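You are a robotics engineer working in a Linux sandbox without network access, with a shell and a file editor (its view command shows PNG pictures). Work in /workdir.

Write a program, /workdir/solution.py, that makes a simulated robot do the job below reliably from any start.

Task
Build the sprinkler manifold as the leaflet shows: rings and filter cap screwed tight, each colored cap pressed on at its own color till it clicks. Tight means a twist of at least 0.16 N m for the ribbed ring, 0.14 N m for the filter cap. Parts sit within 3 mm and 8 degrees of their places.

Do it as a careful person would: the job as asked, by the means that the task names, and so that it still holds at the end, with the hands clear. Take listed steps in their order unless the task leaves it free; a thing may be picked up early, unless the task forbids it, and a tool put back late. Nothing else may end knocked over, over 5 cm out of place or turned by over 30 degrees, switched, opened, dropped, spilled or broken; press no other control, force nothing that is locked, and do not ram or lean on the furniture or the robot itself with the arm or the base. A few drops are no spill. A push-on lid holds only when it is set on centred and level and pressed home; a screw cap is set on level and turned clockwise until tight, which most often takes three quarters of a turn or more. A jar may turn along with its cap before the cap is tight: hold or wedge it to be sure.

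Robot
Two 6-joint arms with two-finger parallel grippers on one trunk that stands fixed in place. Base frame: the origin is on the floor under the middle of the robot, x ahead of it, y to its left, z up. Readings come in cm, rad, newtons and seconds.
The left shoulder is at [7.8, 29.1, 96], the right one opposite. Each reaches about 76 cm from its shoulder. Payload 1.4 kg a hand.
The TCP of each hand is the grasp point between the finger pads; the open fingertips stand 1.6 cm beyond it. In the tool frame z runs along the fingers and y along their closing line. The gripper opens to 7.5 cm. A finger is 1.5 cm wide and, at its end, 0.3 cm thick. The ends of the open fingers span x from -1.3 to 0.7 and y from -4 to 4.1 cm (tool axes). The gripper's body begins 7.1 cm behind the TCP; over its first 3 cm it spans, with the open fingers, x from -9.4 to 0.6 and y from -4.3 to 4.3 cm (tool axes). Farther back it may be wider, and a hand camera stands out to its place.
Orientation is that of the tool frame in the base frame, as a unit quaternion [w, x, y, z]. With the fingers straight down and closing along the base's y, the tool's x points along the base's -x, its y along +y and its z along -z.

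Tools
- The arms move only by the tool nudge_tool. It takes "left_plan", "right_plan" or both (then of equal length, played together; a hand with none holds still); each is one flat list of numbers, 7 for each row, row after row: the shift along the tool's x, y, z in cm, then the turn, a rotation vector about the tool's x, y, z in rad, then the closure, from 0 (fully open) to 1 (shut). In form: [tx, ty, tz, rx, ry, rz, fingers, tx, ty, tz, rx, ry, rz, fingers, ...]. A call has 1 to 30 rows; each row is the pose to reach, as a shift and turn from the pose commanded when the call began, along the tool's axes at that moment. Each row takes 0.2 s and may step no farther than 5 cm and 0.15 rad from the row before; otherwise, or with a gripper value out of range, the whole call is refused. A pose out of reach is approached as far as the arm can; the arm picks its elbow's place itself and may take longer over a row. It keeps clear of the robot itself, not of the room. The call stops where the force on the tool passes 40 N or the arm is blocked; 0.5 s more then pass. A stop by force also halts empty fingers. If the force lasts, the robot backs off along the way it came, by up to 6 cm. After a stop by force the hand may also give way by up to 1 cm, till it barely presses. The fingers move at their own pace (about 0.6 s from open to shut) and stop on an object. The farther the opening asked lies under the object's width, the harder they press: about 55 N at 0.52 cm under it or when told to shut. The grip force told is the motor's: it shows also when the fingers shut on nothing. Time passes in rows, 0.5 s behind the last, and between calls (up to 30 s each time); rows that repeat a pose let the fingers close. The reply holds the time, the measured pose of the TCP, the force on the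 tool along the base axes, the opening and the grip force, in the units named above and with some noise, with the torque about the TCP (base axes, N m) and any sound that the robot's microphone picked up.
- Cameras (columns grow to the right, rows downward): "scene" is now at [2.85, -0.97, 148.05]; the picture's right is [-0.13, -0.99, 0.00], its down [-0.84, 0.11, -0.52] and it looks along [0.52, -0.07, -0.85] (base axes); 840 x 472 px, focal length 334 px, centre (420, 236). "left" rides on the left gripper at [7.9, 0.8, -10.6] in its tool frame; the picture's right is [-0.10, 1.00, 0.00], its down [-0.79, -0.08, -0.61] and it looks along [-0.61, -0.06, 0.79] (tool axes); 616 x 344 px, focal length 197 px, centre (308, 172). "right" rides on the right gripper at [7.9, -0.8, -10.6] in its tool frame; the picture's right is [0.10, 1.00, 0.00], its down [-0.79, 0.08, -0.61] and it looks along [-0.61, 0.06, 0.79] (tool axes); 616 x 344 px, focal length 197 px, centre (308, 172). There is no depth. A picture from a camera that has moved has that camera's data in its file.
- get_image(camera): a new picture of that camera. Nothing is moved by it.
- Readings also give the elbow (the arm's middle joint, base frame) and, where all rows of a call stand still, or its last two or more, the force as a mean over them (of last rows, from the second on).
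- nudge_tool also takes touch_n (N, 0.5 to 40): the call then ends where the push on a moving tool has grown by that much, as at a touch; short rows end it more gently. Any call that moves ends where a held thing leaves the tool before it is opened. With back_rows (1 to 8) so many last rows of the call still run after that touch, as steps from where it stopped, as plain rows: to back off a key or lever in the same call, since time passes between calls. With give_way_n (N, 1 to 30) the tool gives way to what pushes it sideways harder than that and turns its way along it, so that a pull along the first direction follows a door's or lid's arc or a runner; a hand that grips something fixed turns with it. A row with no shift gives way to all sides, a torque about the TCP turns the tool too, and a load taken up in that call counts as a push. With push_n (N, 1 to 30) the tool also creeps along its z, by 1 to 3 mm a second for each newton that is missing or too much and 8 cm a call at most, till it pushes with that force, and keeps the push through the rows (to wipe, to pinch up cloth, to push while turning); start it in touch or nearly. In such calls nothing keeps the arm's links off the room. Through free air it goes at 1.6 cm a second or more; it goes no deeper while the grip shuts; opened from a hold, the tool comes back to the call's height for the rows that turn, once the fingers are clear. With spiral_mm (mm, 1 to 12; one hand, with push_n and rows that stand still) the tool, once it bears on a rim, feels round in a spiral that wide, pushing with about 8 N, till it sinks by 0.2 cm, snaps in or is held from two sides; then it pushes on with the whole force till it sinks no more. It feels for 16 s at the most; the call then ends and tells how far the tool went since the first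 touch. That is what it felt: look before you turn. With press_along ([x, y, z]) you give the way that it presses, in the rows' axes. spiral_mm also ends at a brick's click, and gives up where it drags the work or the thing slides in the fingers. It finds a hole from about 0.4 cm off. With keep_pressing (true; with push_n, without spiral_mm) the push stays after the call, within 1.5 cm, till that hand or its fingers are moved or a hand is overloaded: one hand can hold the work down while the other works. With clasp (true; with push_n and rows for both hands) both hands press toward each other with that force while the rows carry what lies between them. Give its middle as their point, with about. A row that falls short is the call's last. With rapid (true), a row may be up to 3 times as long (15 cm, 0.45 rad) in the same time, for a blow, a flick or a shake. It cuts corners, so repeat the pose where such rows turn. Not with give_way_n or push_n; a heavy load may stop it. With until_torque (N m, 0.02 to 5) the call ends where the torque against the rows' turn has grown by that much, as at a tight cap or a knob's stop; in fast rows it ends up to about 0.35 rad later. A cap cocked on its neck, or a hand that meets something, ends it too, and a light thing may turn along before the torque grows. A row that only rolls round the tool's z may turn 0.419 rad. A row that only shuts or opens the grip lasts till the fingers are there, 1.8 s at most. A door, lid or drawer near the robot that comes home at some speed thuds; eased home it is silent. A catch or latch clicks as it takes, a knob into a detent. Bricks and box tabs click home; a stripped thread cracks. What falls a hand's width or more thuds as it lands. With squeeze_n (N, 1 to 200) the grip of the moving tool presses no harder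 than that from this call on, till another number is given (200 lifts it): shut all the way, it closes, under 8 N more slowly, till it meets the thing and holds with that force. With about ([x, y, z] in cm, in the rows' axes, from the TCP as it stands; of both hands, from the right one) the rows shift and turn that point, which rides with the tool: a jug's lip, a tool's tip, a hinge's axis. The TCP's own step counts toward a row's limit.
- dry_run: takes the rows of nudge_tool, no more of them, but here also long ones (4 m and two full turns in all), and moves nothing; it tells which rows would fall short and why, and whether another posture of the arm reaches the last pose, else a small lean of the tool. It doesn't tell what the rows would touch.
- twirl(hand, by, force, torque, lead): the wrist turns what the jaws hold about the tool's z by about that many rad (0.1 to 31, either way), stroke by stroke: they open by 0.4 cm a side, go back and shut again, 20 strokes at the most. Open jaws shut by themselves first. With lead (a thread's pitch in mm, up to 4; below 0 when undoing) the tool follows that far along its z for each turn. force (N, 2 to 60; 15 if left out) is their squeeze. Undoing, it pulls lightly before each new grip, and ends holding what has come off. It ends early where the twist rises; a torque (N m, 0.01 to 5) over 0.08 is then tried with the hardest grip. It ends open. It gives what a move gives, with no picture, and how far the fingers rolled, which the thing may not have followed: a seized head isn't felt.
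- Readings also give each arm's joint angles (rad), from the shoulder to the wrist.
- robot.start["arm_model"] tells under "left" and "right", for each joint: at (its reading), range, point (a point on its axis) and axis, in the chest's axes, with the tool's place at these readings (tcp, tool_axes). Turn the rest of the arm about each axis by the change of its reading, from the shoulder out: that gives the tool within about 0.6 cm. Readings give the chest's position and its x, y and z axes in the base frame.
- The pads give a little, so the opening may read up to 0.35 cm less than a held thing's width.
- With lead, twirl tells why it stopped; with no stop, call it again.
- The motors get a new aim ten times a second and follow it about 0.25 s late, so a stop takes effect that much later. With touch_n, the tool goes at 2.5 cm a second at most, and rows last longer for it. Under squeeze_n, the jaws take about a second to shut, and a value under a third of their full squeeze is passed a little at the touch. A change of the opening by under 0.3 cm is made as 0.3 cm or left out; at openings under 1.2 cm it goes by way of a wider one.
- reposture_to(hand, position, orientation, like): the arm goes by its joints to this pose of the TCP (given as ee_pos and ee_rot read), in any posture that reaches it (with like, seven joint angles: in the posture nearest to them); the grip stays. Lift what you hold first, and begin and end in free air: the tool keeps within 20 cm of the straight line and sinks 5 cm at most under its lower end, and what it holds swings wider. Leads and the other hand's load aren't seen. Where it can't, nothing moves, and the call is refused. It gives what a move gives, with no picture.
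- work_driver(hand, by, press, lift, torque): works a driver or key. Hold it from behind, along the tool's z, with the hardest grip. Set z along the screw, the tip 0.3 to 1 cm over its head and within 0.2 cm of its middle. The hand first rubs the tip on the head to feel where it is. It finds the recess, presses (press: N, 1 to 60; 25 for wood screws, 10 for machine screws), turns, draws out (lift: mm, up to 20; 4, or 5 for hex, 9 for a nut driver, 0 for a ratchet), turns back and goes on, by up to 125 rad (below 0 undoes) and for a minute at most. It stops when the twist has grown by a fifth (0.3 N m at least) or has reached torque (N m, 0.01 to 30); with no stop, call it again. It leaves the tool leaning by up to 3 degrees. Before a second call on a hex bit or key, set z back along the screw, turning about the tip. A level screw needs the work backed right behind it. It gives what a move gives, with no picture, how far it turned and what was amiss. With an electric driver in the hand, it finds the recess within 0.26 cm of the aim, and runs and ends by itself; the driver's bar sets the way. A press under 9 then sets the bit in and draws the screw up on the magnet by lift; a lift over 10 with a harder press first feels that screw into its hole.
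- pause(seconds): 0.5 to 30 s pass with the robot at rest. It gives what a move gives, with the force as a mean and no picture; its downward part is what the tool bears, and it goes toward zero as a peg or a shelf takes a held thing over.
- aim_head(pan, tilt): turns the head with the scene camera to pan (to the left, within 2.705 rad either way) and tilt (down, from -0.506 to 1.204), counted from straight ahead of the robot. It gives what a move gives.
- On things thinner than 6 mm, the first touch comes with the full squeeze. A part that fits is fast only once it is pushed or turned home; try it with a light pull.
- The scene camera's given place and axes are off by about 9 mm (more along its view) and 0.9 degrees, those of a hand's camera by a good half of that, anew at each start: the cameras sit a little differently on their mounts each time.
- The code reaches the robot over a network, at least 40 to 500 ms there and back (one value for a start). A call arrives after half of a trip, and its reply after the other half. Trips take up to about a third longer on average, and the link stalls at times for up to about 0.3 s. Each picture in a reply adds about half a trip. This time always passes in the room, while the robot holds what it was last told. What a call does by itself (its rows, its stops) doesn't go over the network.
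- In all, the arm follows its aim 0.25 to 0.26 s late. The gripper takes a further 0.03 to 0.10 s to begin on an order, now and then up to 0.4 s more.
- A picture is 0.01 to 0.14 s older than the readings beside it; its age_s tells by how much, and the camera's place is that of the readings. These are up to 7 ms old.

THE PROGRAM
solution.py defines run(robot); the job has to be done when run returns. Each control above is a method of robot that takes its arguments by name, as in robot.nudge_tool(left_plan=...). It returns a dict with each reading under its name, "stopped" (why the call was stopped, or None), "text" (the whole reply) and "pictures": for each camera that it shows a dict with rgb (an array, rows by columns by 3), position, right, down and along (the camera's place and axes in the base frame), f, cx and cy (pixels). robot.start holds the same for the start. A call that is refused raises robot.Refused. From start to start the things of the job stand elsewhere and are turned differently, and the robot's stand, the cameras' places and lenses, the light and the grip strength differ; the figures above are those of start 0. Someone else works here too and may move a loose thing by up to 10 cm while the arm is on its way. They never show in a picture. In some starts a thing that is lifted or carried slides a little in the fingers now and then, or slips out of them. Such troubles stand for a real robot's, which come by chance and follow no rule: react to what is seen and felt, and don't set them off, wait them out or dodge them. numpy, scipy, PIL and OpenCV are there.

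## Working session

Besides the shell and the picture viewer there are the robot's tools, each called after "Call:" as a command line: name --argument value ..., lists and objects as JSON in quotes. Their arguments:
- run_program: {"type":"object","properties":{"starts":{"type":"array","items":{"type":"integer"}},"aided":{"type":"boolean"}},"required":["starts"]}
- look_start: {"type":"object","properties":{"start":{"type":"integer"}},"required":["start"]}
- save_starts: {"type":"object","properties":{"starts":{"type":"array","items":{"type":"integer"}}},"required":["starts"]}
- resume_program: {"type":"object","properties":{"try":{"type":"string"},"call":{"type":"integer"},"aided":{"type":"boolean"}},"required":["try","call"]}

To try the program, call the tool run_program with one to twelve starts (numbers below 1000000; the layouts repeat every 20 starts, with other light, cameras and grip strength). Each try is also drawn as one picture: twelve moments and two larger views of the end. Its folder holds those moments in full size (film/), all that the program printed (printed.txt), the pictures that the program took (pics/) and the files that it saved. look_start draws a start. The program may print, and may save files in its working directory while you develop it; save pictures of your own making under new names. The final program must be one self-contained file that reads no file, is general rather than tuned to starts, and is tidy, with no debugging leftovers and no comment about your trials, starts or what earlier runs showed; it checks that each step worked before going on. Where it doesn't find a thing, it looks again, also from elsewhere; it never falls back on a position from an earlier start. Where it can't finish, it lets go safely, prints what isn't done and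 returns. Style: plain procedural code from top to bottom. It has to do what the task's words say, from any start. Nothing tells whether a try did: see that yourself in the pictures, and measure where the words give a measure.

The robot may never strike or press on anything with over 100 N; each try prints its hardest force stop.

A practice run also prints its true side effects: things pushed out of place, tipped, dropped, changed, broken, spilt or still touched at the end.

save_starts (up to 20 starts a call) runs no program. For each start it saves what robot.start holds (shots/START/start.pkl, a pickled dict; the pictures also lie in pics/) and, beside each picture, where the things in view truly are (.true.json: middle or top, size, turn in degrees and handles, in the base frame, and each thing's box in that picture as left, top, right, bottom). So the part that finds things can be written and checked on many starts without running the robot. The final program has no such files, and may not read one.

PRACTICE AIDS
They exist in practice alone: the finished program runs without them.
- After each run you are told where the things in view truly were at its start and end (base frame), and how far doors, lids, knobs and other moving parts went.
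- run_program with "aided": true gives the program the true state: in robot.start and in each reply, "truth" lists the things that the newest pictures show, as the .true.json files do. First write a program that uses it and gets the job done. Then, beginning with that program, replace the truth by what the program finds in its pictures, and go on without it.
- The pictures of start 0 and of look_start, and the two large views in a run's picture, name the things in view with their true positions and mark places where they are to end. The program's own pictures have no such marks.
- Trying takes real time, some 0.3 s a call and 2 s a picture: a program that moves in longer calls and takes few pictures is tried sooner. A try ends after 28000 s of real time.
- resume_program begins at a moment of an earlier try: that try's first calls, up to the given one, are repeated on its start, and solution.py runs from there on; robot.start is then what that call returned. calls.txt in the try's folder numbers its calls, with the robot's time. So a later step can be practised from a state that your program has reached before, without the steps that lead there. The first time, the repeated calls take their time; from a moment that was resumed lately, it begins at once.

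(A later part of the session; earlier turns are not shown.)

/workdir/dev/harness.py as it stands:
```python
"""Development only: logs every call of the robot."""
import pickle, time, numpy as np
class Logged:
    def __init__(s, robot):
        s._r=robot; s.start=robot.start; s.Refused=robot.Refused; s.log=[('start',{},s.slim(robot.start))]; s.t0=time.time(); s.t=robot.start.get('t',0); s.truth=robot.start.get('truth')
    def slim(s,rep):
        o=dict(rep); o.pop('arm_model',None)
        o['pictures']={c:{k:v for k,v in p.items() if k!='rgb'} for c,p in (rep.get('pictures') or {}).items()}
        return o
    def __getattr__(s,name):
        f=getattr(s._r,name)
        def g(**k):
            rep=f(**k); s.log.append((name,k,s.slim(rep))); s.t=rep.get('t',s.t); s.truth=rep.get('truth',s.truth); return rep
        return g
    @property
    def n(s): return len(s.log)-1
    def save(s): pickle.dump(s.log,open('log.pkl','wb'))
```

```bash
cd /workdir; cat src/50_handle.py
```

```text
# ---------------------------------------------------------------- taking a part

# How high above a part's foot the fingertips take it, its radius there, and the squeeze.
GRIPS = {"screen": (4.3, 1.25, 25), "diaphragm": (0.55, 0.59, 40), "spring": (0.55, 0.85, 30), "bonnet": (1.1, 1.53, 40),
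         "filter cap": (1.0, 2.26, 40), "ring": (0.35, 2.75, 40), "coil": (1.3, 1.33, 40),
         **{name + " cap": (0.35, 0.94, 40) for name in ZONE_COLOURS}}
PAD = np.array([0, 0, 1.05])
TILTS, YAWS = np.arange(0, 1.11, 0.05), np.arange(-1.5, 1.51, 0.1)


def grip_poses(arm, kind, foot):
    """All the ways to hold a part that stands at foot, by tilt and yaw."""
    tilt, yaw = grid(TILTS, YAWS).T
    poses = facing(arm, foot + np.outer(GRIPS[kind][0] + 0.55 * np.cos(tilt) + 0.69 * np.sin(tilt), UP), tilt, yaw)
    return poses @ pose_of(-PAD)


def merits(arm, poses, opening, tubes):
    """How good these poses are to work in; those out of reach or too close to things get minus infinity."""
    room = np.minimum(joint_room(arm, poses), joint_room(arm, raised(poses, 2)))
    gap = np.full(len(poses), -1.0)
    if (room > 0).any():
        gap[room > 0] = clearance(poses[room > 0], hand_balls(arm, opening), tubes)
    away = unit((poses[:, :3, 3] - arm.base[:3, 3]) * [1, 1, 0])
    merit = 3 * np.minimum(room, 0.15) + np.minimum(room, 0.45) + 2 * np.minimum(gap, 0.3)
    return np.where(gap > 0, merit - 0.5 * np.arccos(-poses[:, 2, 2].clip(-1, 1)) - 0.3 * (poses[:, :3, 1] * away).sum(1) ** 2, -np.inf)


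def jaw_width(kind):
    return min(2 * GRIPS[kind][1] + 1.7, FULL_OPENING)


def choose_grip(job, arm, part, goal):
    """The best grip that serves both where the part stands and at its goal, and its merit."""
    tubes, poses = obstacles(job, part), grip_poses(arm, part.kind, part.at)
    there = merits(arm, grip_poses(arm, part.kind, goal), 2 * GRIPS[part.kind][1] + 0.6, tubes)
    merit = merits(arm, poses, jaw_width(part.kind), tubes) + there.reshape(len(TILTS), -1).max(1).repeat(len(YAWS))
    return poses[merit.argmax()], merit.max()


def silhouettes(view, around):
    """The picture with all that differs from the wood around this point made black."""
    wood = np.median(sample(view.rgb, project(view, rim(around, UP, 1.8, 40))[None])[0], axis=0)
    shade = np.clip(view.rgb @ wood / (wood @ wood), 0.65, 1.15)
    odd = np.minimum(np.linalg.norm(view.rgb - shade[..., None] * wood, axis=-1) / np.linalg.norm(0.16 * wood), 1)
    odd = cv2.GaussianBlur(cv2.morphologyEx(odd.astype(np.float32), cv2.MORPH_CLOSE, np.ones((3, 3))), (0, 0), 0.7)
    return SimpleNamespace(**{**vars(view), "rgb": (1 - odd[..., None]) * np.float32(WOOD)})


def part_edges(view, kind, pose, around):
    """The edges by which a part is measured: those between its colours, and of a spring the outline."""
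    foot, axis = pose[:3, 3], pose[:3, 2]
    own = np.array([tube(foot, axis, HEIGHT[kind], RADIUS[kind], 0, (1, 1, 1))]) if kind == "spring" else part_tubes(kind, foot, axis)
    points, normals, steps = clear_edges(view, *outline(view, own, NO_BOXES, 1.5), np.vstack([own, around]), BOARD_BOXES, False)
    keep = np.linalg.norm(steps, axis=1) > (280 if kind == "spring" else 0)
    return points[keep], normals[keep], steps[keep]


def fit_part(job, view, kind, pose, prior, reaches):
    """Fits a part, expected with its foot and axis at pose, to the picture."""
    around, pivot = board_tubes(job), pose[:3, 3] + pose[:3, 2] * HEIGHT[kind] / 2
    view = silhouettes(view, pose[:3, 3]) if kind == "spring" else view

    def shifted(motion):
        return pose_of(pivot + motion[:3], turn(motion[3:])) @ pose_of(-pivot) @ pose

    fit = fit_motion(view, lambda motion: part_edges(view, kind, shifted(motion), around), pivot, prior, reaches)
    fit.pose = shifted(fit.motion)
    return fit


def settle(job, arm, pose, tolerance, tries=4):
    """Moves to the pose, and aims off against what the joints' friction leaves."""
    aim = pose
    for _ in range(tries):
        stopped = move(job, arm, aim)["stopped"]
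        miss = (here(arm) - pose)[:3, 3]
        if stopped or np.linalg.norm(miss * [1, 1, 0.3]) < tolerance:
            break
        aim = pose_of(-np.clip(0.5 * miss + 0.3 * (pose - aim)[:3, 3], -0.2, 0.2)) @ pose


def lower(job, arm, depth, force=4):
    """Goes down in short steps by this much, or till the tool bears on something; tells whether it does."""
    start = aimed(arm)
    for down in np.linspace(0, depth, int(depth / 0.22) + 2)[1:]:
        if move(job, arm, raised(start, -down))["stopped"] or arm.force[2] > force:
            return True
    return False


def held_foot(arm):
    return here(arm) @ arm.held.pose


def measure_held(job, arm, view, depth=0.1):
    """Fits the held part to the picture; it can slide and turn only in the plane of the pads."""
    tool, foot = here(arm)[:3, :3], held_foot(arm)
    sight = unit(foot[:3, 3] - view.C)
    prior = np.zeros((6, 6))
    prior[:3, :3] = np.eye(3) / 0.4 ** 2 + np.outer(sight, sight) / depth ** 2
    prior[3:, 3:] = tool @ np.diag(np.array([0.01, 0.03, 0.01]) ** -2) @ tool.T
    fit = fit_part(job, view, arm.held.kind, foot, prior, (5, 3, 2, 2))
    job.note("held", arm, view, arm.held.kind, fit)
    if fit.share > 0.4:
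        arm.held.pose = inv(here(arm)) @ fit.pose
    return fit.share > 0.4


def holds(arm):
    return abs(arm.opening - 2 * GRIPS[arm.held.kind][1] + 0.1) < 0.35


def pick(job, arm, part, grip):
    """Takes the part from the table with this grip and lifts it; tells whether it is in the hand."""
    kind, grip = part.kind, pose_of(-part.at) @ grip
    arm.closure = 1 - jaw_width(kind) / FULL_OPENING
    travel(job, arm, drawn_in(arm, raised(pose_of(part.at) @ grip, 6)))
    view = hand_view(job, arm)
    found = locate(view, board_tubes(job), kind, part.at)
    if found is None or np.linalg.norm(found - part.at) > 2.5:
        return False
    part.at = found
    for height in (2, 0, 0, 0):
        fit = fit_part(job, view, kind, pose_of(part.at), spread((0.5, 0.5, 0.05), 0.002), (4, 3, 2, 2))
        job.note("table", arm, view, kind, fit)
        if fit.share < 0.4:
            return False
        part.at = fit.pose[:3, 3] * [1, 1, 0]
        goal = raised(pose_of(part.at) @ grip, height)
        if np.linalg.norm((here(arm) - goal)[:3, 3]) < 0.15:
            break
        settle(job, arm, goal, 0.08)
        view = hand_view(job, arm)
    arm.held = SimpleNamespace(kind=kind, pose=inv(here(arm)) @ pose_of(part.at))
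    arm.held.pose[1, 3] = 0
    set_jaws(job, arm, 0, squeeze_n=GRIPS[kind][2], hold=4)
    job.loose = [other for other in job.loose if other is not part]
    move(job, arm, raised(here(arm), 2))
    return holds(arm) and measure_held(job, arm, hand_view(job, arm))


def plan_rake(job, arm, part):
    """The best way to draw a far part into reach: the pose with a shut fingertip over its far edge, and the pull."""
    away, tubes = unit((part.at - arm.base[:3, 3]) * [1, 1, 0]), obstacles(job, part)
    _, top, radius, _, _ = [piece for piece in SHAPES[part.kind] if piece[2] > 0.5][-1]
    tilt, roll = grid(np.arange(0.7, 1.16, 0.05), [-np.pi / 2, np.pi / 2]).T
    tips = np.tile(part.at + (radius + 0.6) * away + top * UP, (len(tilt), 1))
    poses, plans = facing(arm, tips, tilt, 0.0, roll) @ pose_of([0, 0, -FINGER[0, 0]]), []
    merit = merits(arm, poses, 0, tubes)
    for pull in -np.outer(np.arange(1, 9), away):
        if room_at(job, part.at + pull, part) < RADIUS[part.kind] + 0.5:
            break
        merit = np.minimum(merit, merits(arm, pose_of(pull) @ poses, 0, tubes))
        grip = merits(arm, grip_poses(arm, part.kind, part.at + pull), jaw_width(part.kind), tubes).max()
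        plans.append((merit.max() + min(grip, 1.0), poses[merit.argmax()], pull))
    return max(plans, key=lambda plan: plan[0], default=(-np.inf, None, None))


def rake(job, arm, part, pose, pull):
    """Draws the part over the table with the side of a fingertip; tells whether it was where expected."""
    arm.closure, pose = 1.0, pose_of(-part.at) @ pose
    travel(job, arm, drawn_in(arm, raised(pose_of(part.at) @ pose, 4), 3))
    for height in (1.5, 0.7):
        view = look_at_board(job, arm)
        found = locate(view, board_tubes(job), part.kind, part.at)
        job.say("rake", found, here(arm)[:3, 3])
        if found is None or np.linalg.norm(found - part.at) > 2.5:
            return False
        part.at = found
        settle(job, arm, raised(pose_of(part.at) @ pose, height), 0.15, 2)
    count = round(np.linalg.norm(pull))
    lower(job, arm, 1.8, 3)
    for _ in range(count):
        job.say("raking", here(arm)[:3, 3], arm.force)
        move(job, arm, raised(pose_of(pull / count) @ aimed(arm), np.clip((arm.force[2] - 3.5) / 30, -0.15, 0.15)))
    move(job, arm, raised(aimed(arm), 2))
    part.at = part.at + pull
    return True


# ---------------------------------------------------------------- putting a part in its place

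def carrying_poses(arm, foot):
    """The tool's poses, all around, at which the held part stands upright at foot."""
    axis = arm.held.pose[:3, 2]
    level = pose_of(arm.held.pose[:3, 3], np.array([unit(cross(Y_AXIS, axis)), unit(cross(axis, cross(Y_AXIS, axis))), axis]).T)
    return pose_of(foot, spin(UP, np.arange(0, 2 * np.pi, 0.05))) @ inv(level)


def carrying_pose(arm, foot):
    """Of those poses, the one nearest to the present one."""
    now = held_foot(arm)
    upright = turn(cross(now[:3, 2], UP)) @ now[:3, :3]
    return pose_of(foot, upright) @ inv(arm.held.pose)


def carry(job, arm, foot, height):
    """Brings the held part to this height above foot, from the best side."""
    poses = carrying_poses(arm, foot)
    merit = merits(arm, poses, arm.opening + 0.6, obstacles(job))
    travel(job, arm, raised(poses[merit.argmax() if merit.max() > -np.inf else joint_room(arm, poses).argmax()], height))


def let_go(job, arm, gap=0.5, rise=3):
    arm.closure = 1 - min(arm.opening + 2 * gap, FULL_OPENING) / FULL_OPENING
    send(job, arm, [arm.aim, arm.aim, arm.q], hold=2)
    move(job, arm, raised(here(arm), rise))
    arm.held = None


def set_down(job, arm, spot):
    """Stands the held part on the table; tells whether it got there."""
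    carry(job, arm, spot, 1.5)
    arrived = holds(arm)
    if arrived:
        measure_held(job, arm, hand_view(job, arm))
        move(job, arm, carrying_pose(arm, spot + 0.4 * UP))
        lower(job, arm, 1.5, 3)
        job.note("down", arm)
        job.loose.append(SimpleNamespace(kind=arm.held.kind, at=held_foot(arm)[:3, 3] * [1, 1, 0]))
    let_go(job, arm)
    return arrived


def look_at_board(job, arm, learn=False):
    """Corrects the arm's place by a picture of the board; gives the picture as then placed."""
    picture = take_picture(job, arm)
    view = placed_view(arm, picture)
    if arm.held:
        view = mask_tubes(view, part_tubes(arm.held.kind, *held_foot(arm)[:3, [3, 2]].T), 7)
    sight_board(job, arm, view, learn)
    return placed_view(arm, picture)


def hover(job, arm, step, height):
    """Brings the held part over its place, with its foot at this height; tells whether it is still held."""
    carry(job, arm, step.at, step.clear - step.at[2] + 1.2)
    view = look_at_board(job, arm, learn=True)
    if not holds(arm) or (step.kind != "spring" and not measure_held(job, arm, view)):
        return False
    if step.clear > step.entry:
        settle(job, arm, carrying_pose(arm, np.r_[step.at[:2], step.clear + 0.4]), 0.1, 2)
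    settle(job, arm, carrying_pose(arm, np.r_[step.at[:2], height]), 0.04, 2)
    look_at_board(job, arm)
    settle(job, arm, carrying_pose(arm, np.r_[step.at[:2], height]), 0.04)
    return holds(arm)


def insert(job, arm, step):
    """Lowers the held part into its place, centring it anew whenever it stands on a rim; tells whether it is in."""
    if not hover(job, arm, step, step.entry + 0.25):
        return False
    for _ in range(8):
        job.note("above", arm, at=step.at)
        bears = lower(job, arm, 0.85)
        if not bears and held_foot(arm)[2, 3] > step.at[2] + 0.8:
            move(job, arm, raised(aimed(arm), step.at[2] + 0.4 - held_foot(arm)[2, 3]), step=0.5, touch_n=14)
        if not bears:
            lower(job, arm, held_foot(arm)[2, 3] - step.at[2] + 0.7)
        view = look_at_board(job, arm)
        job.note("seen", arm, view, step.kind, at=step.at)
        if not holds(arm) or held_foot(arm)[2, 3] < (step.at[2] + step.entry) / 2:
            return holds(arm)
        sight, foot = held_foot(arm)[:3, 3] - view.C, held_foot(arm)
        foot[:3, 3] += sight * np.clip((step.entry - foot[2, 3]) / sight[2], -0.025, 0.025)
        arm.held.pose = inv(here(arm)) @ foot
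        move(job, arm, raised(here(arm), 0.3))
        settle(job, arm, carrying_pose(arm, np.r_[step.at[:2], step.entry + 0.25]), 0.04)
    return False


def put_in(job, arm, step):
    if not insert(job, arm, step):
        return False
    let_go(job, arm, 0.25)
    return True


# ---------------------------------------------------------------- screwing and pressing

TIGHT, SCREWING_SQUEEZE, HARDEST_PRESS = 0.33, 22, 34


def stroke_range(job, arm, kind, foot):
    """The longest run of grips, at one tilt, round a part on the board; from its anticlockwise end on."""
    poses = grip_poses(arm, kind, foot)
    good = (merits(arm, poses, 2 * GRIPS[kind][1] + 1.2, obstacles(job)) > -np.inf) & (joint_room(arm, poses) > 0.08)
    poses, good = poses.reshape(len(TILTS), len(YAWS), 4, 4)[:, ::-1], good.reshape(len(TILTS), -1)[:, ::-1]
    runs = [(k, run[row[run]]) for k, row in enumerate(good) for run in np.split(np.arange(len(row)), np.flatnonzero(~row))]
    k, run = max(runs, key=lambda r: min(len(r[1]), 21) - 20 * TILTS[r[0]] - 100 * (len(r[1]) < 6))
    spare = max(len(run) - 21, 0) // 2
    return poses[k, run[spare:len(run) - spare]]


def turned(pose, centre, angles):
    """The pose, turned about the upright line through centre."""
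    return pose_of(centre, spin(UP, angles)) @ pose_of(-centre) @ pose


def screw_on(job, arm, step):
    """Sets the held part on its thread and turns it clockwise, in strokes, until it is tight; tells whether it is."""
    if not hover(job, arm, step, step.entry + 0.5):
        return False
    lower(job, arm, 2)
    job.note("landed", arm, look_at_board(job, arm), step.kind, at=step.at)
    first = turned(aimed(arm), held_foot(arm)[:3, 3], np.linspace(0, -0.6, 13))
    count = max(np.argmin(np.r_[merits(arm, first, arm.opening, obstacles(job)) > -np.inf, False]), 2)
    play(job, arm, joints_for(arm, first[:count]))
    job.note("started", arm, at=step.at)
    arm.held, total, width = None, 0.05 * count, 2 * GRIPS[step.kind][1] + 1.0
    set_jaws(job, arm, width, hold=3)
    poses = stroke_range(job, arm, step.kind, np.r_[step.at[:2], step.entry])
    at, twist = len(poses) // 2, 0
    travel(job, arm, raised(poses[at], 0.5))
    look_at_board(job, arm)
    while total < 25 and twist < TIGHT:
        stroke = raised(poses, -min(THREAD_LEAD * total / (2 * np.pi), step.entry - step.at[2]))
        play(job, arm, np.vstack([arm.aim, joints_for(arm, stroke[at::-1])]))
        set_jaws(job, arm, 0, squeeze_n=SCREWING_SQUEEZE, hold=4)
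        before = arm.moment[2]
        play(job, arm, joints_for(arm, raised(stroke, -np.linspace(0.03, 0.12, len(stroke)))), until_torque=TIGHT)
        at, twist = np.abs(motion_between(stroke, aimed(arm))[:, 5]).argmin(), arm.moment[2]
        total += 0.1 * at + 0.05
        if at < len(stroke) - 2:
            send(job, arm, joints_for(arm, turned(aimed(arm), step.at, np.array([-0.035, -0.07]))))
            twist = max(twist, arm.moment[2])
        job.say("stroke", round(total, 1), at, len(stroke), round(before, 2), round(twist, 2), arm.opening, arm.force.round())
        set_jaws(job, arm, width, hold=3)
    move(job, arm, raised(aimed(arm), 3))
    return twist >= TIGHT


def clicked(job):
    return any(sound.startswith(("snap", "click")) for sound in job.sounds)


def press(job, arm, hardest):
    """Bears down harder and harder until there is a click."""
    for _ in range(16):
        if clicked(job) or arm.force[2] > hardest or move(job, arm, raised(aimed(arm), -0.15))["stopped"]:
            break
        job.say("press", here(arm)[:3, 3], arm.force.round(), job.sounds)
    move(job, arm, here(arm))


def press_on(job, arm, step):
    """Sets the held cap on its stem and presses it home, at last with shut fingertips; tells whether it clicked."""
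    job.sounds = []
    if not insert(job, arm, step):
        return False
    press(job, arm, 22)
    let_go(job, arm)
    if not clicked(job):
        set_jaws(job, arm, 0, hold=4)
        over = pose_of(step.at + (HEIGHT[step.kind] + 0.7) * UP, here(arm)[:3, :3]) @ pose_of([0, 0, -FINGER[0, 0]])
        look_at_board(job, arm)
        settle(job, arm, over, 0.08)
        press(job, arm, HARDEST_PRESS)
        move(job, arm, raised(here(arm), 3))
    return clicked(job)
```

```bash
cd /workdir; cat src/60_main.py
```

```text
# ---------------------------------------------------------------- getting to know the place

def begin(robot):
    head = make_view(robot.start["pictures"]["scene"])
    given = pose_of(head.C, head.R)
    find_board(head)
    board = given @ inv(pose_of(head.C, head.R))
    room = inv(pose_of(board[:3, 3], spin(UP, turn_of(board[:3, :3])[2])))
    arms = {name: make_arm(name, robot.start, room) for name in SIDES}
    job = SimpleNamespace(robot=robot, arms=arms, head=pose_of(head.C, head.R), built=[], loose=[], walls=[], misses=[], sounds=[])
    job.room, job.note, job.say, job.event = room, *[lambda *a, **k: None] * 3
    return job


def head_view(job):
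    for arm in job.arms.values():
        park(job, arm)
    view = make_view(job.robot.get_image(camera="scene")["pictures"]["scene"])
    view.C, view.R = job.head[:3, 3], job.head[:3, :3]
    fit_camera(view, board_tubes(job), np.zeros(3), spread(1.0, 0.01), (3, 2, 2))
    return view


def learn_arm(job, arm):
    """Looks at the board from several sides to learn how the arm and its camera truly stand."""
    target, mounts = np.array([0, 4.0 * SIDES[arm.name], 3]), []
    for back, height, tilt, yaw, opening in ((14, 22, 0.3, 0, 7.5), (16, 19, 0.5, 0.45, 5), (16, 19, 0.5, -0.45, 3),
                                             (3, 16, 0.15, 0, 6), (24, 15, 0.65, 0, 4), (0, 17, 0.6, 0.1, 2)):
        pose = facing(arm, target * [1, 1, 0] + height * UP, tilt, yaw)
        pose[:3, 3] -= back * unit(-pose[:3, 0] * [1, 1, 0])
        arm.closure = 1 - opening / FULL_OPENING
        travel(job, arm, drawn_in(arm, drawn_in(arm, pose)))
        picture = take_picture(job, arm)
        mounts.append(fit_mount(arm, picture))
        best = sorted(mounts, key=lambda m: -m[1].count)[:4]
        arm.mount = moved(arm.given_mount, np.median([motion_between(arm.given_mount, m[0]) for m in best], axis=0))
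        sight_board(job, arm, placed_view(arm, picture))
    job.say("learned", arm.name, len(arm.sightings), np.degrees(arm.errors[6:12]).round(1), [m[1].count for m in mounts])


def take_over(job, arm):
    """Clears the way for this arm, and lets it learn its errors if it is new to the work."""
    for other in job.arms.values():
        if other is not arm:
            park(job, other)
    if len(arm.sightings) < 3:
        learn_arm(job, arm)


def is_bare(bare, places):
    cells = np.rint((places[..., :2] - [TABLE_X[0], TABLE_Y[0]]) / CELL).astype(int)
    return bare[cells[..., 0].clip(0, len(TABLE_X) - 1), cells[..., 1].clip(0, len(TABLE_Y) - 1)]


def take_stock(job, view):
    """Brings the list of loose parts up to date by this view; gives the bare cells of the table."""
    tubes = board_tubes(job)
    bare = survey_table(table_mask(view, tubes))[2]
    found = [match for match in detect(view, tubes) if -23 < match.at[0] < 34 and abs(match.at[1]) < 64]
    job.loose = found + [part for part in job.loose if not is_bare(bare, part.at + rim(0, UP, 0.8 * RADIUS[part.kind])).mean() > 0.6
                         and all(np.linalg.norm(part.at - match.at) > 2 for match in found)]
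    job.say("stock", [(p.kind, *p.at[:2].round().astype(int).tolist()) for p in job.loose])
    return bare


def survey(job):
    view = head_view(job)
    job.bare = take_stock(job, view)
    return view


def leaflet_wall(job):
    """The leaflet as a row of leaning posts, on the line behind the board at which the bare table ends."""
    x, y, slope = grid(np.arange(12, 34, 0.5), np.arange(-20, 21), np.arange(-0.3, 0.31, 0.04)).T[:, :, None]
    along = np.arange(-21, 22, 1.5)
    lines = np.stack([x + slope * along, y + along], -1)
    scores = is_bare(job.bare, lines - [1.2, 0]).mean(1) - is_bare(job.bare, lines).mean(1)
    return [tube((x + 1, y, 0), unit(UP + 0.5 * X_AXIS), 30, 1.2, 0, WHITE) for x, y in lines[scores.argmax()]]


def zone_names(view):
    """The colours of the labels in front of the valves."""
    labels = [grid([-9.3, -8.1], y + np.arange(-2.7, 2.8, 0.3), [PLATE_TOP]) for y in VALVE_Y]
    seen = tones(np.median(sample(view.rgb, project(view, labels)), axis=1))
    return min(permutations(ZONE_COLOURS), key=lambda names: np.linalg.norm(seen - tones(np.array([ZONE_COLOURS[n] for n in names]))))


def leaflet_steps(zones):
    """Each part with how it is fitted, the place of its foot, the height at which it goes in, and that which clears all."""
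    def step(kind, fit, x, y, seat, entry, clear=None):
        return SimpleNamespace(kind=kind, fit=fit, at=np.array([x, y, seat]), entry=entry, clear=clear or entry)

    steps = [step("screen", put_in, CUP_X, FILTER_Y, 2.3, 6.14)]
    steps += [step("diaphragm", put_in, CUP_X, y, CUP_FLOOR, CUP_TOP) for y in VALVE_Y]
    steps += [step("spring", put_in, CUP_X, y, CUP_FLOOR + 0.3, CUP_FLOOR + 1.6) for y in VALVE_Y]
    steps += [step("bonnet", put_in, CUP_X, y, CUP_TOP - 0.46, CUP_TOP, CUP_FLOOR + 1.9) for y in VALVE_Y]
    steps += [step("filter cap", screw_on, CUP_X, FILTER_Y, 5.3, 6.0, 8.0)]
    steps += [step("ring", screw_on, CUP_X, y, 5.45, 6.1, 8.2) for y in VALVE_Y]
    steps += [step("coil", put_in, STEM_X, y, STEM_FOOT, STEM_TOP) for y in VALVE_Y]
    steps += [step(name + " cap", press_on, STEM_X, y, 7.85, STEM_TOP) for name, y in zip(zones, VALVE_Y)]
    return steps


# ---------------------------------------------------------------- fetching a part

def candidates(job, kind):
    """The loose parts of this kind, but for those that close looks have not borne out."""
    return [part for part in job.loose if part.kind == kind
            and sum(np.linalg.norm(part.at - miss) < 2 for miss in job.misses) < 3]


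def search(job, kind):
    """Looks for a part with the head, and then with the hands from place to place over the table."""
    survey(job)
    for x, y in ((-8, -30), (8, -32), (8, -10), (-12, -8), (8, 10), (-12, 12), (8, 32), (-8, 32), (-5, 50), (-5, -50)):
        if candidates(job, kind):
            break
        arm = min(job.arms.values(), key=lambda arm: distance_from(arm, np.array([x, y, 0])))
        take_over(job, arm)
        arm.closure = 0.0
        travel(job, arm, drawn_in(arm, facing(arm, [x - 6, y, 18], 0.1)))
        take_stock(job, look_at_board(job, arm))
    return candidates(job, kind)


def free_spots(job, giver, taker, spare):
    """Bare places on the table, those nearest to both arms and farthest from other things first."""
    spots = grid(TABLE_X[::6], TABLE_Y[::6], [0])
    room = np.minimum(cv2.distanceTransform(np.uint8(job.bare), cv2.DIST_L2, 5)[::6, ::6].ravel() * CELL, room_at(job, spots, spare))
    cost = np.maximum(distance_from(giver, spots) - 55, 0) / 2 + np.abs(distance_from(taker, spots) - 42) / 2 - 3 * np.minimum(room, 6)
    return [spots[k] for k in np.argsort(cost)[:40:4] if room[k] > 2.8]


def grip_merit(job, arm, part):
    return merits(arm, grip_poses(arm, part.kind, part.at), jaw_width(part.kind), obstacles(job, part)).max()


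def ease_at(job, arm, step):
    return merits(arm, grip_poses(arm, step.kind, step.at), 2 * GRIPS[step.kind][1] + 0.6, obstacles(job)).max()


def recover(job, arm):
    """After a failed move: stands what the hand still holds on the table, and looks where all things are now."""
    job.say("recover", arm.opening, arm.held and holds(arm))
    if arm.held and holds(arm):
        move(job, arm, raised(here(arm), 1))
        set_down(job, arm, free_spots(job, arm, arm, None)[0])
    elif arm.held:
        let_go(job, arm, 1.0, 2)
    survey(job)


def take(job, arm, part, grip):
    take_over(job, arm)
    job.say("take", part.kind, arm.name, part.at, round(np.arccos(-grip[2, 2]), 2))
    if pick(job, arm, part, grip):
        return True
    job.misses.append(part.at)
    recover(job, arm)
    return False


def rake_nearer(job, parts):
    """Rakes one of these parts nearer; tells whether there was a way to."""
    plans = [(*plan_rake(job, arm, part), arm, part) for part in parts for arm in job.arms.values()]
    merit, pose, pull, arm, part = max(plans, key=lambda plan: plan[0])
    job.say("plan rake", merit, arm.name, part.at, pull)
    if merit > -np.inf:
        take_over(job, arm)
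        if not rake(job, arm, part, pose, pull):
            job.misses.append(part.at)
        survey(job)
    return merit > -np.inf


def bring_nearer(job, parts, taker):
    """Moves one of these parts to where the taker can grip it well."""
    merit, arm, part = max(((grip_merit(job, arm, part), arm, part) for part in parts for arm in job.arms.values()),
                           key=lambda option: option[0])
    if merit < 0.75 and rake_nearer(job, parts):
        return
    options = [(*choose_grip(job, arm, part, spot), spot) for spot in free_spots(job, arm, taker, part)[:4]]
    grip, merit, spot = max(options, key=lambda option: option[1], default=(None, -np.inf, None))
    job.say("stage", part.kind, spot, merit)
    if merit == -np.inf:
        job.misses.append(part.at)
    elif take(job, arm, part, grip) and not set_down(job, arm, spot):
        recover(job, arm)


def fetch(job, step):
    """Gets a part for this step into a hand, in a grip that suits its place; gives that arm, or None."""
    ease = {name: ease_at(job, arm, step) for name, arm in job.arms.items()}
    taker, moves = job.arms[max(ease, key=ease.get)], 0
    for _ in range(10):
        parts = candidates(job, step.kind) or search(job, step.kind)
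        if not parts:
            break
        options = [(*choose_grip(job, arm, part, step.at), arm, part) for part in parts for arm in job.arms.values()
                   if ease[arm.name] > ease[taker.name] - 0.2]
        grip, merit, arm, part = max(options, key=lambda option: option[1])
        if merit < 2 * ease[taker.name] - (0.3 if step.kind == "spring" else 0.5) - 0.3 * moves:
            bring_nearer(job, parts, taker)
            moves += 1
        elif take(job, arm, part, grip):
            return arm
    return None


def clear_behind(job, steps):
    """Brings forward the parts to which the growing manifold would bar the way."""
    for k, step in {step.kind: (k, step) for k, step in enumerate(steps)}.values():
        later = SimpleNamespace(**{**vars(job), "built": steps[:k]})
        for part in candidates(job, step.kind):
            now, then = (max(grip_merit(state, arm, part) for arm in job.arms.values()) for state in (job, later))
            if then < min(now - 0.15, 0.9):
                bring_nearer(job, [part], max(job.arms.values(), key=lambda arm: ease_at(job, arm, step)))


# ---------------------------------------------------------------- the job

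def in_place(job, arm, step):
    """Tells whether a new picture shows the part in its place, and enters it as built."""
    view = look_at_board(job, arm)
    fit = fit_part(job, view, step.kind, pose_of(step.at), spread((0.2, 0.2, 0.03), 0.002), (3, 2, 2))
    job.note("placed", arm, view, step.kind, fit)
    job.built.append(SimpleNamespace(kind=step.kind, at=fit.pose[:3, 3] if step.kind == "diaphragm" else step.at))
    return True


def do_step(job, step):
    for part in job.built:
        if step.kind == "spring" and part.kind == "diaphragm" and np.linalg.norm(part.at - step.at) < 1:
            step.at[:2] = part.at[:2]
    for _ in range(4):
        arm = fetch(job, step)
        if arm is None:
            break
        if step.fit(job, arm, step) and in_place(job, arm, step):
            return True
        recover(job, arm)
    return False


def run(robot):
    job = begin(robot)
    steps = leaflet_steps(zone_names(survey(job)))
    job.walls = leaflet_wall(job)
    clear_behind(job, steps)
    while steps and do_step(job, steps[0]):
        steps.pop(0)
    for arm in job.arms.values():
        park(job, arm)
    print("Not done: " + ", ".join(step.kind for step in steps) if steps else "The manifold is built.")
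```

```bash
cd /workdir; cat dev/devrun.py; cat dev/summ.py; cat dev/calls.py; cat dev/show.py; cat dev/shownotes.py; ls dev exp runs | head -150
```

```text
"""Development only: notes, checkpoints."""
import sys,pickle,time,os,numpy as np
from harness import Logged
np.set_printoptions(precision=2,suppress=True,linewidth=200)
class Dev:
    def __init__(s,robot,G):
        s.robot=Logged(robot); s.G=G; s.notes=[]; s.base=0; s.cpu0=time.process_time()
    def start(s,ck=None):
        G=s.G
        if ck:
            job,s.base=pickle.load(open(f'/workdir/runs/{ck}.pkl','rb')); job.robot=s.robot
        else: job=G['begin'](s.robot)
        job.note=s.note; job.say=s.say; job.event=s.event; s.job=job
        for st in getattr(job,'steps',[]): st.fit=G[st.fit]
        return job
    def event(s,rep,short):
        h=rep['text'].split('head pan')[-1].partition('\n')[2][:200]
        if short or h or (rep['stopped'] and 'torque grew' not in rep['stopped']): s.say('!!',short and 'short',rep['stopped'],repr(h))
    def say(s,*a): 
        with open('notes.txt','a') as f: print(s.base+s.robot.n,*a,file=f)
    def note(s,tag,arm,view=None,kind=None,fit=None,at=None):
        G=s.G; d=dict(tag=tag,n=s.robot.n,arm=arm.name,tool=G['here'](arm),opening=arm.opening,mount=arm.mount,kind=kind,force=arm.force,built=[(b.kind,b.at) for b in s.job.built]); o=[tag]
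        if arm.held: d['foot']=G['held_foot'](arm); d['kind']=arm.held.kind
        if view is not None: d.update(cam=G['pose_of'](view.C,view.R),f=view.f,n=max(i for i,l in enumerate(s.robot.log) if l[0]=='get_image'))
        if fit is not None: d['fit']=fit; o+=[kind,fit.pose[:3,3],'d',fit.motion[:3],np.degrees(fit.motion[3:]).round(1),fit.count,round(fit.share,2)]
        elif arm.held: o+=[d['foot'][:3,3]-(0 if at is None else at*[1,1,0]),'F',arm.force.round(0),'tilt',round(float(np.arccos(min(1,-d['tool'][2,2]))),2)]
        T=s.robot.truth; T=T['things'] if isinstance(T,dict) else T
        if T and view is not None and d['kind']:
            p=fit.pose if fit is not None else d['foot']; c=[(G['placed'](s.job.room,np.array(t['centre'])),t) for t in T if d['kind'].split()[0] in t['name']]
            if c:
                q,t=min(c,key=lambda x:np.linalg.norm(x[0][:2]-p[:2,3])); d['truth']=t; o+=['T',t['centre'][:2],round(t['foot_top_z'][0]-74,1),t['tilt']]
        s.notes.append(d); s.say(*o)
    def check(s,name):
        job=s.job; r,n=job.robot,job.note; job.robot=job.note=job.say=job.event=None
        for st in getattr(job,'steps',[]): st.fit=st.fit.__name__
        pickle.dump((job,s.base+s.robot.n),open(f'ck_{name}.pkl','wb')); job.robot,job.note,job.say=r,n,s.say; s.say('== checkpoint',name,'t',s.robot.t); s.save(); job.event=s.event
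        for st in getattr(job,'steps',[]): st.fit=s.G[st.fit]
    def save(s): s.robot.save(); pickle.dump(s.notes,open('notes.pkl','wb'))
    def end(s): s.save(); print('wall',round(time.time()-s.robot.t0),'cpu',round(time.process_time()-s.cpu0),'t',s.robot.t)
import sys,re
for run in sys.argv[1:]:
    print('##',run); o=[]; t0=0
    L=open(f'/workdir/runs/{run}/notes.txt').read().splitlines()
    def flush():
        if o: print('  ',' '.join(o)); o.clear()
    last=None;cnt=0
    for l in L:
        w=l.split()
        if len(w)<2: continue
        if w[1]=='==': flush(); o.append(f'{w[3]}@{w[0]} t{float(w[5]):.0f}:')
        elif w[1]=='take': o.append('T'+w[2][:3]+w[3 if w[3] in('left','right') else 4][0].upper()+w[-1])
        elif w[1]=='seen': o.append('.') if not o or not o[-1].startswith('.') else o.__setitem__(-1,o[-1]+'.')
        elif w[1]=='recover': o.append('REC')
        elif w[1]=='down': o.append('down')
        elif w[1]=='plan': o.append('RAKE')
        elif w[1]=='learned': o.append('L'+w[2][0]+w[3])
        elif w[1]=='stroke': o.append('s'+w[2]) if not o[-1].startswith('s') else o.__setitem__(-1,'s'+w[2]+'/'+w[6])
        elif w[1]=='!!':
            k='!short' if 'short' in l else '!'+' '.join(w[3:])[:70]
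            if o and o[-1].rstrip('+')==k: o[-1]+='+'*(len(o[-1])<len(k)+5)
            else: o.append(k)
        elif w[1]=='placed': o.append('P'+l.split(']')[3].split('T')[0].split()[-1])
        elif w[1]=='end': o.append(l)
    flush()
import sys; from show import *
run,a,b=sys.argv[1],int(sys.argv[2]),int(sys.argv[3]); h=sys.argv[4] if len(sys.argv)>4 else 'right'
log=pickle.load(open(f'/workdir/runs/{run}/log.pkl','rb')); prev=None
for i,(name,k,r) in enumerate(log):
    if name=='get_image':
        if a<=i<=b: print(i,'image')
        continue
    P=read_pose(r,h)
    if a<=i<=b and prev is not None:
        pl=np.reshape(k.get(h+'_plan',np.zeros(7)),(-1,7)); txt=r['text'].split('head pan')[-1].split('\n',1)[-1] if '\n' in r['text'].split('head pan')[-1] else ''
        print(i,len(pl),'cmd',(prev[:3,:3]@pl[-1,:3]*10).round(1),'got',((P-prev)[:3,3]*10).round(1),'rot',np.degrees(motion_between(prev,P)[3:]).round(1),'F',r[h+'_ft_force'],'M',r[h+'_moment'],r[h+'_opening'],{x:y for x,y in k.items() if 'plan' not in x} or '',txt.replace('(right hand)','').replace('the force on the tool changed by as much as was asked','touch').split('; the commanded')[0][:int(sys.argv[5]) if len(sys.argv)>5 else 80])
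    prev=P
import sys; sys.path.insert(0,'/workdir/dev')
from prog import *
from crop import tile
import pickle,json,glob
np.set_printoptions(precision=2,suppress=True,linewidth=200)
_idx={}
def load(run,n):
    if run not in _idx:
        log=pickle.load(open(f'/workdir/runs/{run}/log.pkl','rb'))
        fs=sorted([f for f in glob.glob(f'/workdir/runs/{run}/pics/*.png') if '/000_' not in f],key=lambda f:int(f.split('/')[-1].split('_')[0]))
        ns=[i for i,l in enumerate(log) if l[0]=='get_image']; k=len(log[0][2]['pictures']) if len(fs)>len(ns) and not glob.glob(f'/workdir/runs/{run}/pics/000_*') or len(fs)==len(ns)+1 else 0; fs=fs[k:]
        _idx[run]=dict(zip(ns,fs))
    return cv2.imread(_idx[run][n])[...,::-1].copy()
def vw(rgb,cam,f):
    h,w=rgb.shape[:2]
    return SimpleNamespace(rgb=rgb.astype(np.float32),f=f,centre=np.array([w/2,h/2]),C=cam[:3,3],R=cam[:3,:3],hidden=np.zeros((h,w),np.uint8))
def draw(v,pts=None,sc=2,box=None,gamma=0.7,rot=True,col=(255,0,255)):
    h,w=v.rgb.shape[:2]; x0,y0,x1,y1=box or (0,0,w,h)
    im=cv2.warpAffine(v.rgb,np.array([[sc,0,-sc*x0+(sc-1)/2],[0,sc,-sc*y0+(sc-1)/2.]]),(int((x1-x0)*sc),int((y1-y0)*sc)),flags=cv2.INTER_CUBIC)
    im=np.ascontiguousarray((255*(np.clip(im,0,255)/255)**gamma).astype(np.uint8)[...,::-1])
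    for P,c in (pts if isinstance(pts,list) else [(pts,col)]):
        if P is None or len(P)==0: continue
        for u in (project(v,P)-[x0,y0])*sc-0.5:
            if np.abs(u).max()<5000: cv2.circle(im,tuple(int(round(a*4)) for a in u),4,c,-1,cv2.LINE_AA,2)
    return np.ascontiguousarray(im[::-1,::-1]) if rot else im
def edges(v,tubes,boxes=BOARD_BOXES,gap=4): return clear_edges(v,*outline(v,tubes,boxes,gap),tubes,boxes)[0]
import sys; from show import *
def show(run,sel,out='/workdir/pics/m1.png',cols=4,half=(55,45),sc=3.6,model=True):
    N=pickle.load(open(f'/workdir/runs/{run}/notes.pkl','rb')); ims=[]
    for r in N:
        if 'cam' in r and sel(r):
            v=vw(load(run,r['n']),r['cam'],r['f']); P=r['fit'].pose if 'fit' in r else r['foot']; k=r['kind']
            T=part_tubes(k,P[:3,3],P[:3,2]); B=np.vstack([BOARD_TUBES]+[part_tubes(*b) for b in r['built']]); A=np.vstack([T,B]); c=project(v,P[:3,3]+P[:3,2]*HEIGHT[k]/2).round().astype(int)
            e=lambda X:clear_edges(v,*outline(v,X,NO_BOXES,4),A,BOARD_BOXES)[0]
            im=draw(v,[(e(T),(255,0,255)),(e(B),(0,255,255))] if model else None,sc,(c[0]-half[0],c[1]-half[1],c[0]+half[0],c[1]+half[1]),gamma=.6)
            cv2.putText(im,f"{r['n']} {r['tag']}",(4,16),0,.55,(255,255,255),1,cv2.LINE_AA); ims.append(im)
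    tile(ims,cols,out); return N
if __name__=='__main__': show(sys.argv[1],eval('lambda r:'+sys.argv[2]),model=len(sys.argv)<4)
dev:
__pycache__
an1.py
an2.py
an3.py
an4.py
an5.py
ba.py
ba0.py
ba1.pkl
ba2.pkl
ba3.pkl
bias.py
board.py
calls.py
colfit.py
crop.py
det1.py
det2.py
det3.py
det4.py
det5.py
devrun.py
ex.py
feas.py
fing.pkl
fing.py
harness.py
heads.pkl
kcal.py
kin.py
labelled.py
layouts.pkl
plan.py
plot.py
prog.py
shapes.py
shapes2.py
sheet.py
show.py
shownotes.py
summ.py
t1.py
t2.py
t3.py
tab.py
vis.py
wall.py

exp:
cam.py
e1.py
e2.py
e3.py
e4.py
e5.py
full.py
osc.py
pick.py
stiff.py
survey.py

runs:
002_start0
003_start0
003_start1
003_start2
004_start0
005_start0
006_start0
007_start1
007_start2
007_start3
007_start4
008_start2
009_start2
010_start1
011_start1
011_start2
012_start1
013_start1
014_start1
015_start1
016_start1
017_start1
018_start1
019_start1
020_start10
021_start0
021_start14
021_start2
021_start3
021_start6
021_start9
022_start9
```

View /workdir/start0/pics/000_scene.png

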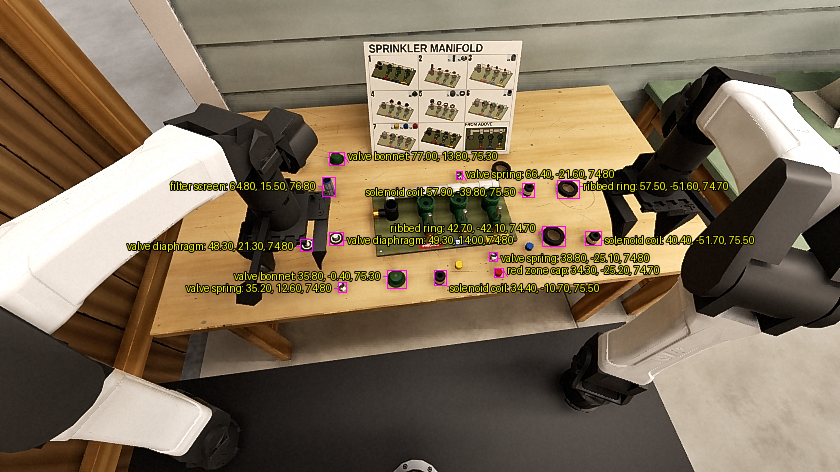

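```bash
cd /workdir/dev; python3 summ.py 021_start2 021_start9 021_start14 021_start6 | cut -c1-260; cat ../exp/e5.py; cat ../runs/022_start9/notes.txt | cut -c1-300 | tail -30; cat harness.py
```

```text
## 021_start2
   0@3 t7: Ll6 TscrL0.75 . P0.8
   1@49 t82: Lr6 TdiaR0.55 ........ REC down TdiaR0.55 ........ REC down TdiaR0.55 ........ P0.18
   2@356 t508: TdiaL0.25 down TdiaR0.4 .. P0.93
   3@439 t636: TdiaL0.65 down TdiaR0.35 .. P0.92
   4@514 t756: TsprR0.65 ........ REC down TsprR0.55 .. P0.47
   5@684 t988: TsprLnan REC TsprR0.8 ........ REC down TsprR0.4 . P0.57
   6@855 t1240: TsprR0.9 down TsprR0.35 ... P0.55
   7@949 t1370: TbonL0.7 . P0.89
   8@982 t1421: TbonL0.0 down TbonR0.45 . P0.9
   9@1035 t1507: TbonL0.15 down TbonR0.35 . P0.89
   10@1089 t1599: TfilL0.5 s12.4/-0.05 !stopped in row 9 (left hand): the torque grew by the amount asked; the s13.3 P0.77
   11@1152 t1750: TrinR0.55 s13.0/-0.02 !stopped in row 11 (right hand): the torque grew by the amount asked; t s13.8 P0.84
   12@1229 t1922: TrinR0.4 s13.0/0.28 !stopped in row 3 (right hand): the torque grew by the amount asked; th s13.1 P0.73
   13@1295 t2072: TrinR0.55 s11.4/0.04 !stopped in row 15 (right hand): the torque grew by the amount asked; t s12.8 P0.65
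   14@1356 t2211: TcoiR0.35 . P0.89
   15@1393 t2264: TcoiR0.25 . P0.93
   16@1426 t2313: RAKE TcoiR0.95 down TcoiR0.2 . P0.9
   17@1509 t2443: TredR0.35 ... !None 'heard: snap' P1.0
   18@1568 t2523: TbluR0.25 . !None 'heard: snap' P0.96
   19@1603 t2572: TyelR0.25 . !None 'heard: snap' P1.0 1642 end 0
## 021_start9
   0@3 t8: Lr6 TscrR0.55 ........ REC down TscrR0.5 ........ REC down TscrR0.5 . P0.84
   1@225 t272: TdiaR0.5 ........ REC down TdiaR0.4 ........ REC down TdiaR0.4 .. P0.88
   2@451 t529: TdiaR0.65 ........ REC down TdiaR0.3 REC TdiaR0.3 ........ REC down TdiaR0.3 ........ REC down TdiaR0.3 ........ REC down 870 end 18
## 021_start14
   0@3 t8: Ll6 TscrL0.4 . P0.91
   1@47 t78: TdiaL0.25 .... P0.85
   2@99 t147: TdiaL0.0 down !short Lr6 TdiaR0.05 REC TdiaR0.1 . P0.91
   3@184 t284: TdiaL0.0 down TdiaR0.0 .. P0.92
   4@264 t405: TsprR0.1 . P0.33
   5@305 t461: TsprR0.35 .. P0.61
   6@358 t530: TsprL0.0 REC TsprR0.0 !short+++++ REC TsprR0.0 !short+++++ REC TsprR0.0 !short+++++ REC RAKE RAKE RAKE RAKE RAKE RAKE 473 end 14
## 021_start6
   0@3 t8: Ll6 TscrL0.25 REC TscrL0.4 .. P0.7
   1@61 t97: !short Lr6 TdiaR0.3 .... P0.89
   2@148 t202: TdiaR0.4 .... P0.89
   3@220 t282: TdiaL0.45 down TdiaR0.05 REC TdiaR0.1 . P0.99
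   4@288 t389: TsprR0.2 . P0.46
   5@321 t428: TsprR0.1 REC TsprR0.1 REC TsprR0.1 REC TsprR0.1 . P0.26
   6@408 t534: TsprR0.3 REC TsprR0.25 REC TsprR0.3 REC 460 end 14
import sys; sys.path.insert(0,'/workdir/dev')
from devrun import Dev
def tr(job,name,at):
    T=job.robot.truth; T=T['things'] if isinstance(T,dict) else T
    c=[(placed(job.room,np.array(t['centre'])),t) for t in T if name in t['name']]
    p,t=min(c,key=lambda x:np.linalg.norm(x[0][:2]-at[:2])); return np.round(np.array(t['centre'][:2])-[59,-6]+[CUP_X,FILTER_Y]-at[:2],1).tolist(),round(np.mean(t['foot_top_z'])-74.1-HEIGHT[name]/2,2),t['tilt']
def run(robot):
    dev=Dev(robot,globals()); job=dev.start('021_start9/ck_1')
    try:
        step=job.steps[0]; GRIPS['diaphragm']=(0.55,0.59,60); arm=fetch(job,step); hover(job,arm,step,step.entry+.3)
        sight,foot=unit(held_foot(arm)[:3,3]-(here(arm)@arm.mount)[:3,3]),held_foot(arm); foot[:3,3]-=0.4*sight; arm.held.pose=inv(here(arm))@foot
        out=unit(sight*[1,1,0]); side=cross(UP,out); dev.check('hover')
        for mode in ('slide','spiral'):
          for a,b in ((0,0),(.25,0),(-.25,0),(0,.2),(-.2,-.2)):
            at=step.at+a*out+b*side
            settle(job,arm,carrying_pose(arm,np.r_[at[:2],step.entry+.3]),.05,3); t0=dev.robot.t
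            bears=lower(job,arm,.85); look_at_board(job,arm); dev.say(mode,a,b,'bears',bears,tr(job,'diaphragm',step.at),arm.force.round()); o=[]
            if bears and mode=='slide':
                base=aimed(arm)
                for u,v in ((.22,0),(.42,0),(0,0),(-.22,0),(-.42,0),(-.3,.3),(0,.35),(.3,.3),(.3,-.3),(0,-.35),(-.3,-.3),(0,0)):
                    move(job,arm,pose_of(u*out+v*side+(aimed(arm)-base)[2,3]*UP)@base)
                    o.append(round(float(arm.force[2])))
                    if arm.force[2]<3.5 and not lower(job,arm,.45+(aimed(arm)-base)[2,3]+.1): break
            if bears and mode=='spiral':
                r=send(job,arm,[arm.aim],push_n=8,spiral_mm=4,press_along=(-here(arm)[2,:3]).tolist()); o=[r['stopped'],r['text'].split('head pan')[-1][15:250]]; arm.aim=arm.q
            lower(job,arm,max(held_foot(arm)[2,3]-step.at[2]+.5,.2)); look_at_board(job,arm); dev.say('   ->',o,tr(job,'diaphragm',step.at),arm.force.round(),round(dev.robot.t-t0))
            move(job,arm,raised(here(arm),step.entry+.4-held_foot(arm)[2,3]))
    finally: dev.end()
225 take diaphragm right [-7.73 29.11  0.  ] 0.5
227 table diaphragm [-7.65 29.26 -0.02] d [ 0.08  0.15 -0.02] [0. 0. 0.] 282 1.0 T [49.6, 10.0] 0.0 0
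231 table diaphragm [-7.73 29.34 -0.02] d [-0.07  0.08 -0.02] [0. 0. 0.] 335 1.0 T [49.6, 10.0] 0.0 0
233 table diaphragm [-7.84 29.39 -0.01] d [-0.11  0.05 -0.01] [ 0. -0.  0.] 316 0.96 T [49.6, 10.0] 0.0 0
236 held diaphragm [-7.67 29.4   1.49] d [ 0.13  0.08 -0.1 ] [ 0.6 -1.1 -0. ] 195 0.78 T [49.6, 9.9] 1.5 0
238 held diaphragm [1.77 4.3  7.05] d [ 0.18  0.11 -0.12] [ 0.1 -0.  -0. ] 194 0.84 T [58.8, -15.2] 7.2 1
242 == checkpoint hover t 291.8
250 slide 0 0 bears False ([-0.1, -0.1], np.float64(5.52), 1) [ 0. -0.  1.]
254    -> [] ([-0.1, 0.0], np.float64(5.23), 1) [-1. -1.  5.] 8
261 slide 0.25 0 bears False ([0.1, 0.0], np.float64(5.33), 1) [-0. -0.  0.]
264    -> [] ([0.1, 0.0], np.float64(5.23), 1) [-1. -0.  4.] 7
272 slide -0.25 0 bears True ([-0.2, -0.1], np.float64(6.12), 1) [2. 0. 7.]
281    -> [5, 5, 0] ([-0.1, 0.0], np.float64(5.23), 1) [1. 0. 6.] 13
288 slide 0 0.2 bears True ([-0.2, 0.2], np.float64(6.12), 1) [3. 1. 6.]
298    -> [3, 5, 4, 0] ([-0.1, 0.1], np.float64(5.23), 1) [2. 1. 4.] 13
305 slide -0.2 -0.2 bears True ([-0.3, -0.1], np.float64(6.12), 2) [0. 1. 6.]
323    -> [5, 5, 5, 5, 4, 3, 5, 5, 5, 7, 4, 0] ([0.0, -0.1], np.float64(5.23), 2) [ 0. -0.  5.] 22
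332 spiral 0 0 bears False ([-0.1, 0.0], np.float64(5.33), 2) [ 2.  0. -0.]
336    -> [] ([-0.1, 0.0], np.float64(5.23), 2) [2. 0. 7.] 8
345 spiral 0.25 0 bears False ([0.0, 0.1], np.float64(5.43), 2) [-0. -0.  1.]
348    -> [] ([0.0, 0.1], np.float64(5.28), 2) [-5. -1.  4.] 7
354 spiral -0.25 0 bears True ([-0.2, 0.1], np.float64(6.12), 2) [5. 2. 4.]
355 !! False stopped in row 3 (right hand): it sank and bears again, or is held from two sides; the commanded pose is now the measured one 'stopped in row 3 (right hand): it sank and bears again, or is held from two sides; the commanded pose is now the measured one'
357    -> ['stopped in row 3 (right hand): it sank and bears again, or is held from two sides; the commanded pose is now the measured one', ', 1.023]\nstopped in row 3 (right hand): it sank and bears again, or is held from two sides; the commanded pose is now the measured one'] ([0.0, 0.0], np.float
363 spiral 0 0.2 bears True ([-0.2, -0.1], np.float64(6.12), 2) [3. 1. 6.]
364 !! False stopped in row 3 (right hand): it sank and bears again, or is held from two sides; the commanded pose is now the measured one 'stopped in row 3 (right hand): it sank and bears again, or is held from two sides; the commanded pose is now the measured one'
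367    -> ['stopped in row 3 (right hand): it sank and bears again, or is held from two sides; the commanded pose is now the measured one', ', 1.023]\nstopped in row 3 (right hand): it sank and bears again, or is held from two sides; the commanded pose is now the measured one'] ([-0.1, -0.1], np.flo
376 spiral -0.2 -0.2 bears False ([-0.1, -0.1], np.float64(5.52), 2) [1. 0. 1.]
380    -> [] ([-0.1, -0.1], np.float64(5.23), 2) [0. 0. 6.] 8
"""Development only: logs every call of the robot."""
import pickle, time, numpy as np
class Logged:
    def __init__(s, robot):
        s._r=robot; s.start=robot.start; s.Refused=robot.Refused; s.log=[('start',{},s.slim(robot.start))]; s.t0=time.time(); s.t=robot.start.get('t',0); s.truth=robot.start.get('truth')
    def slim(s,rep):
        o=dict(rep); o.pop('arm_model',None)
        o['pictures']={c:{k:v for k,v in p.items() if k!='rgb'} for c,p in (rep.get('pictures') or {}).items()}
        return o
    def __getattr__(s,name):
        f=getattr(s._r,name)
        def g(**k):
            rep=f(**k); s.log.append((name,k,s.slim(rep))); s.t=rep.get('t',s.t); s.truth=rep.get('truth',s.truth); return rep
        return g
    @property
    def n(s): return len(s.log)-1
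    def save(s): pickle.dump(s.log,open('log.pkl','wb'))
```

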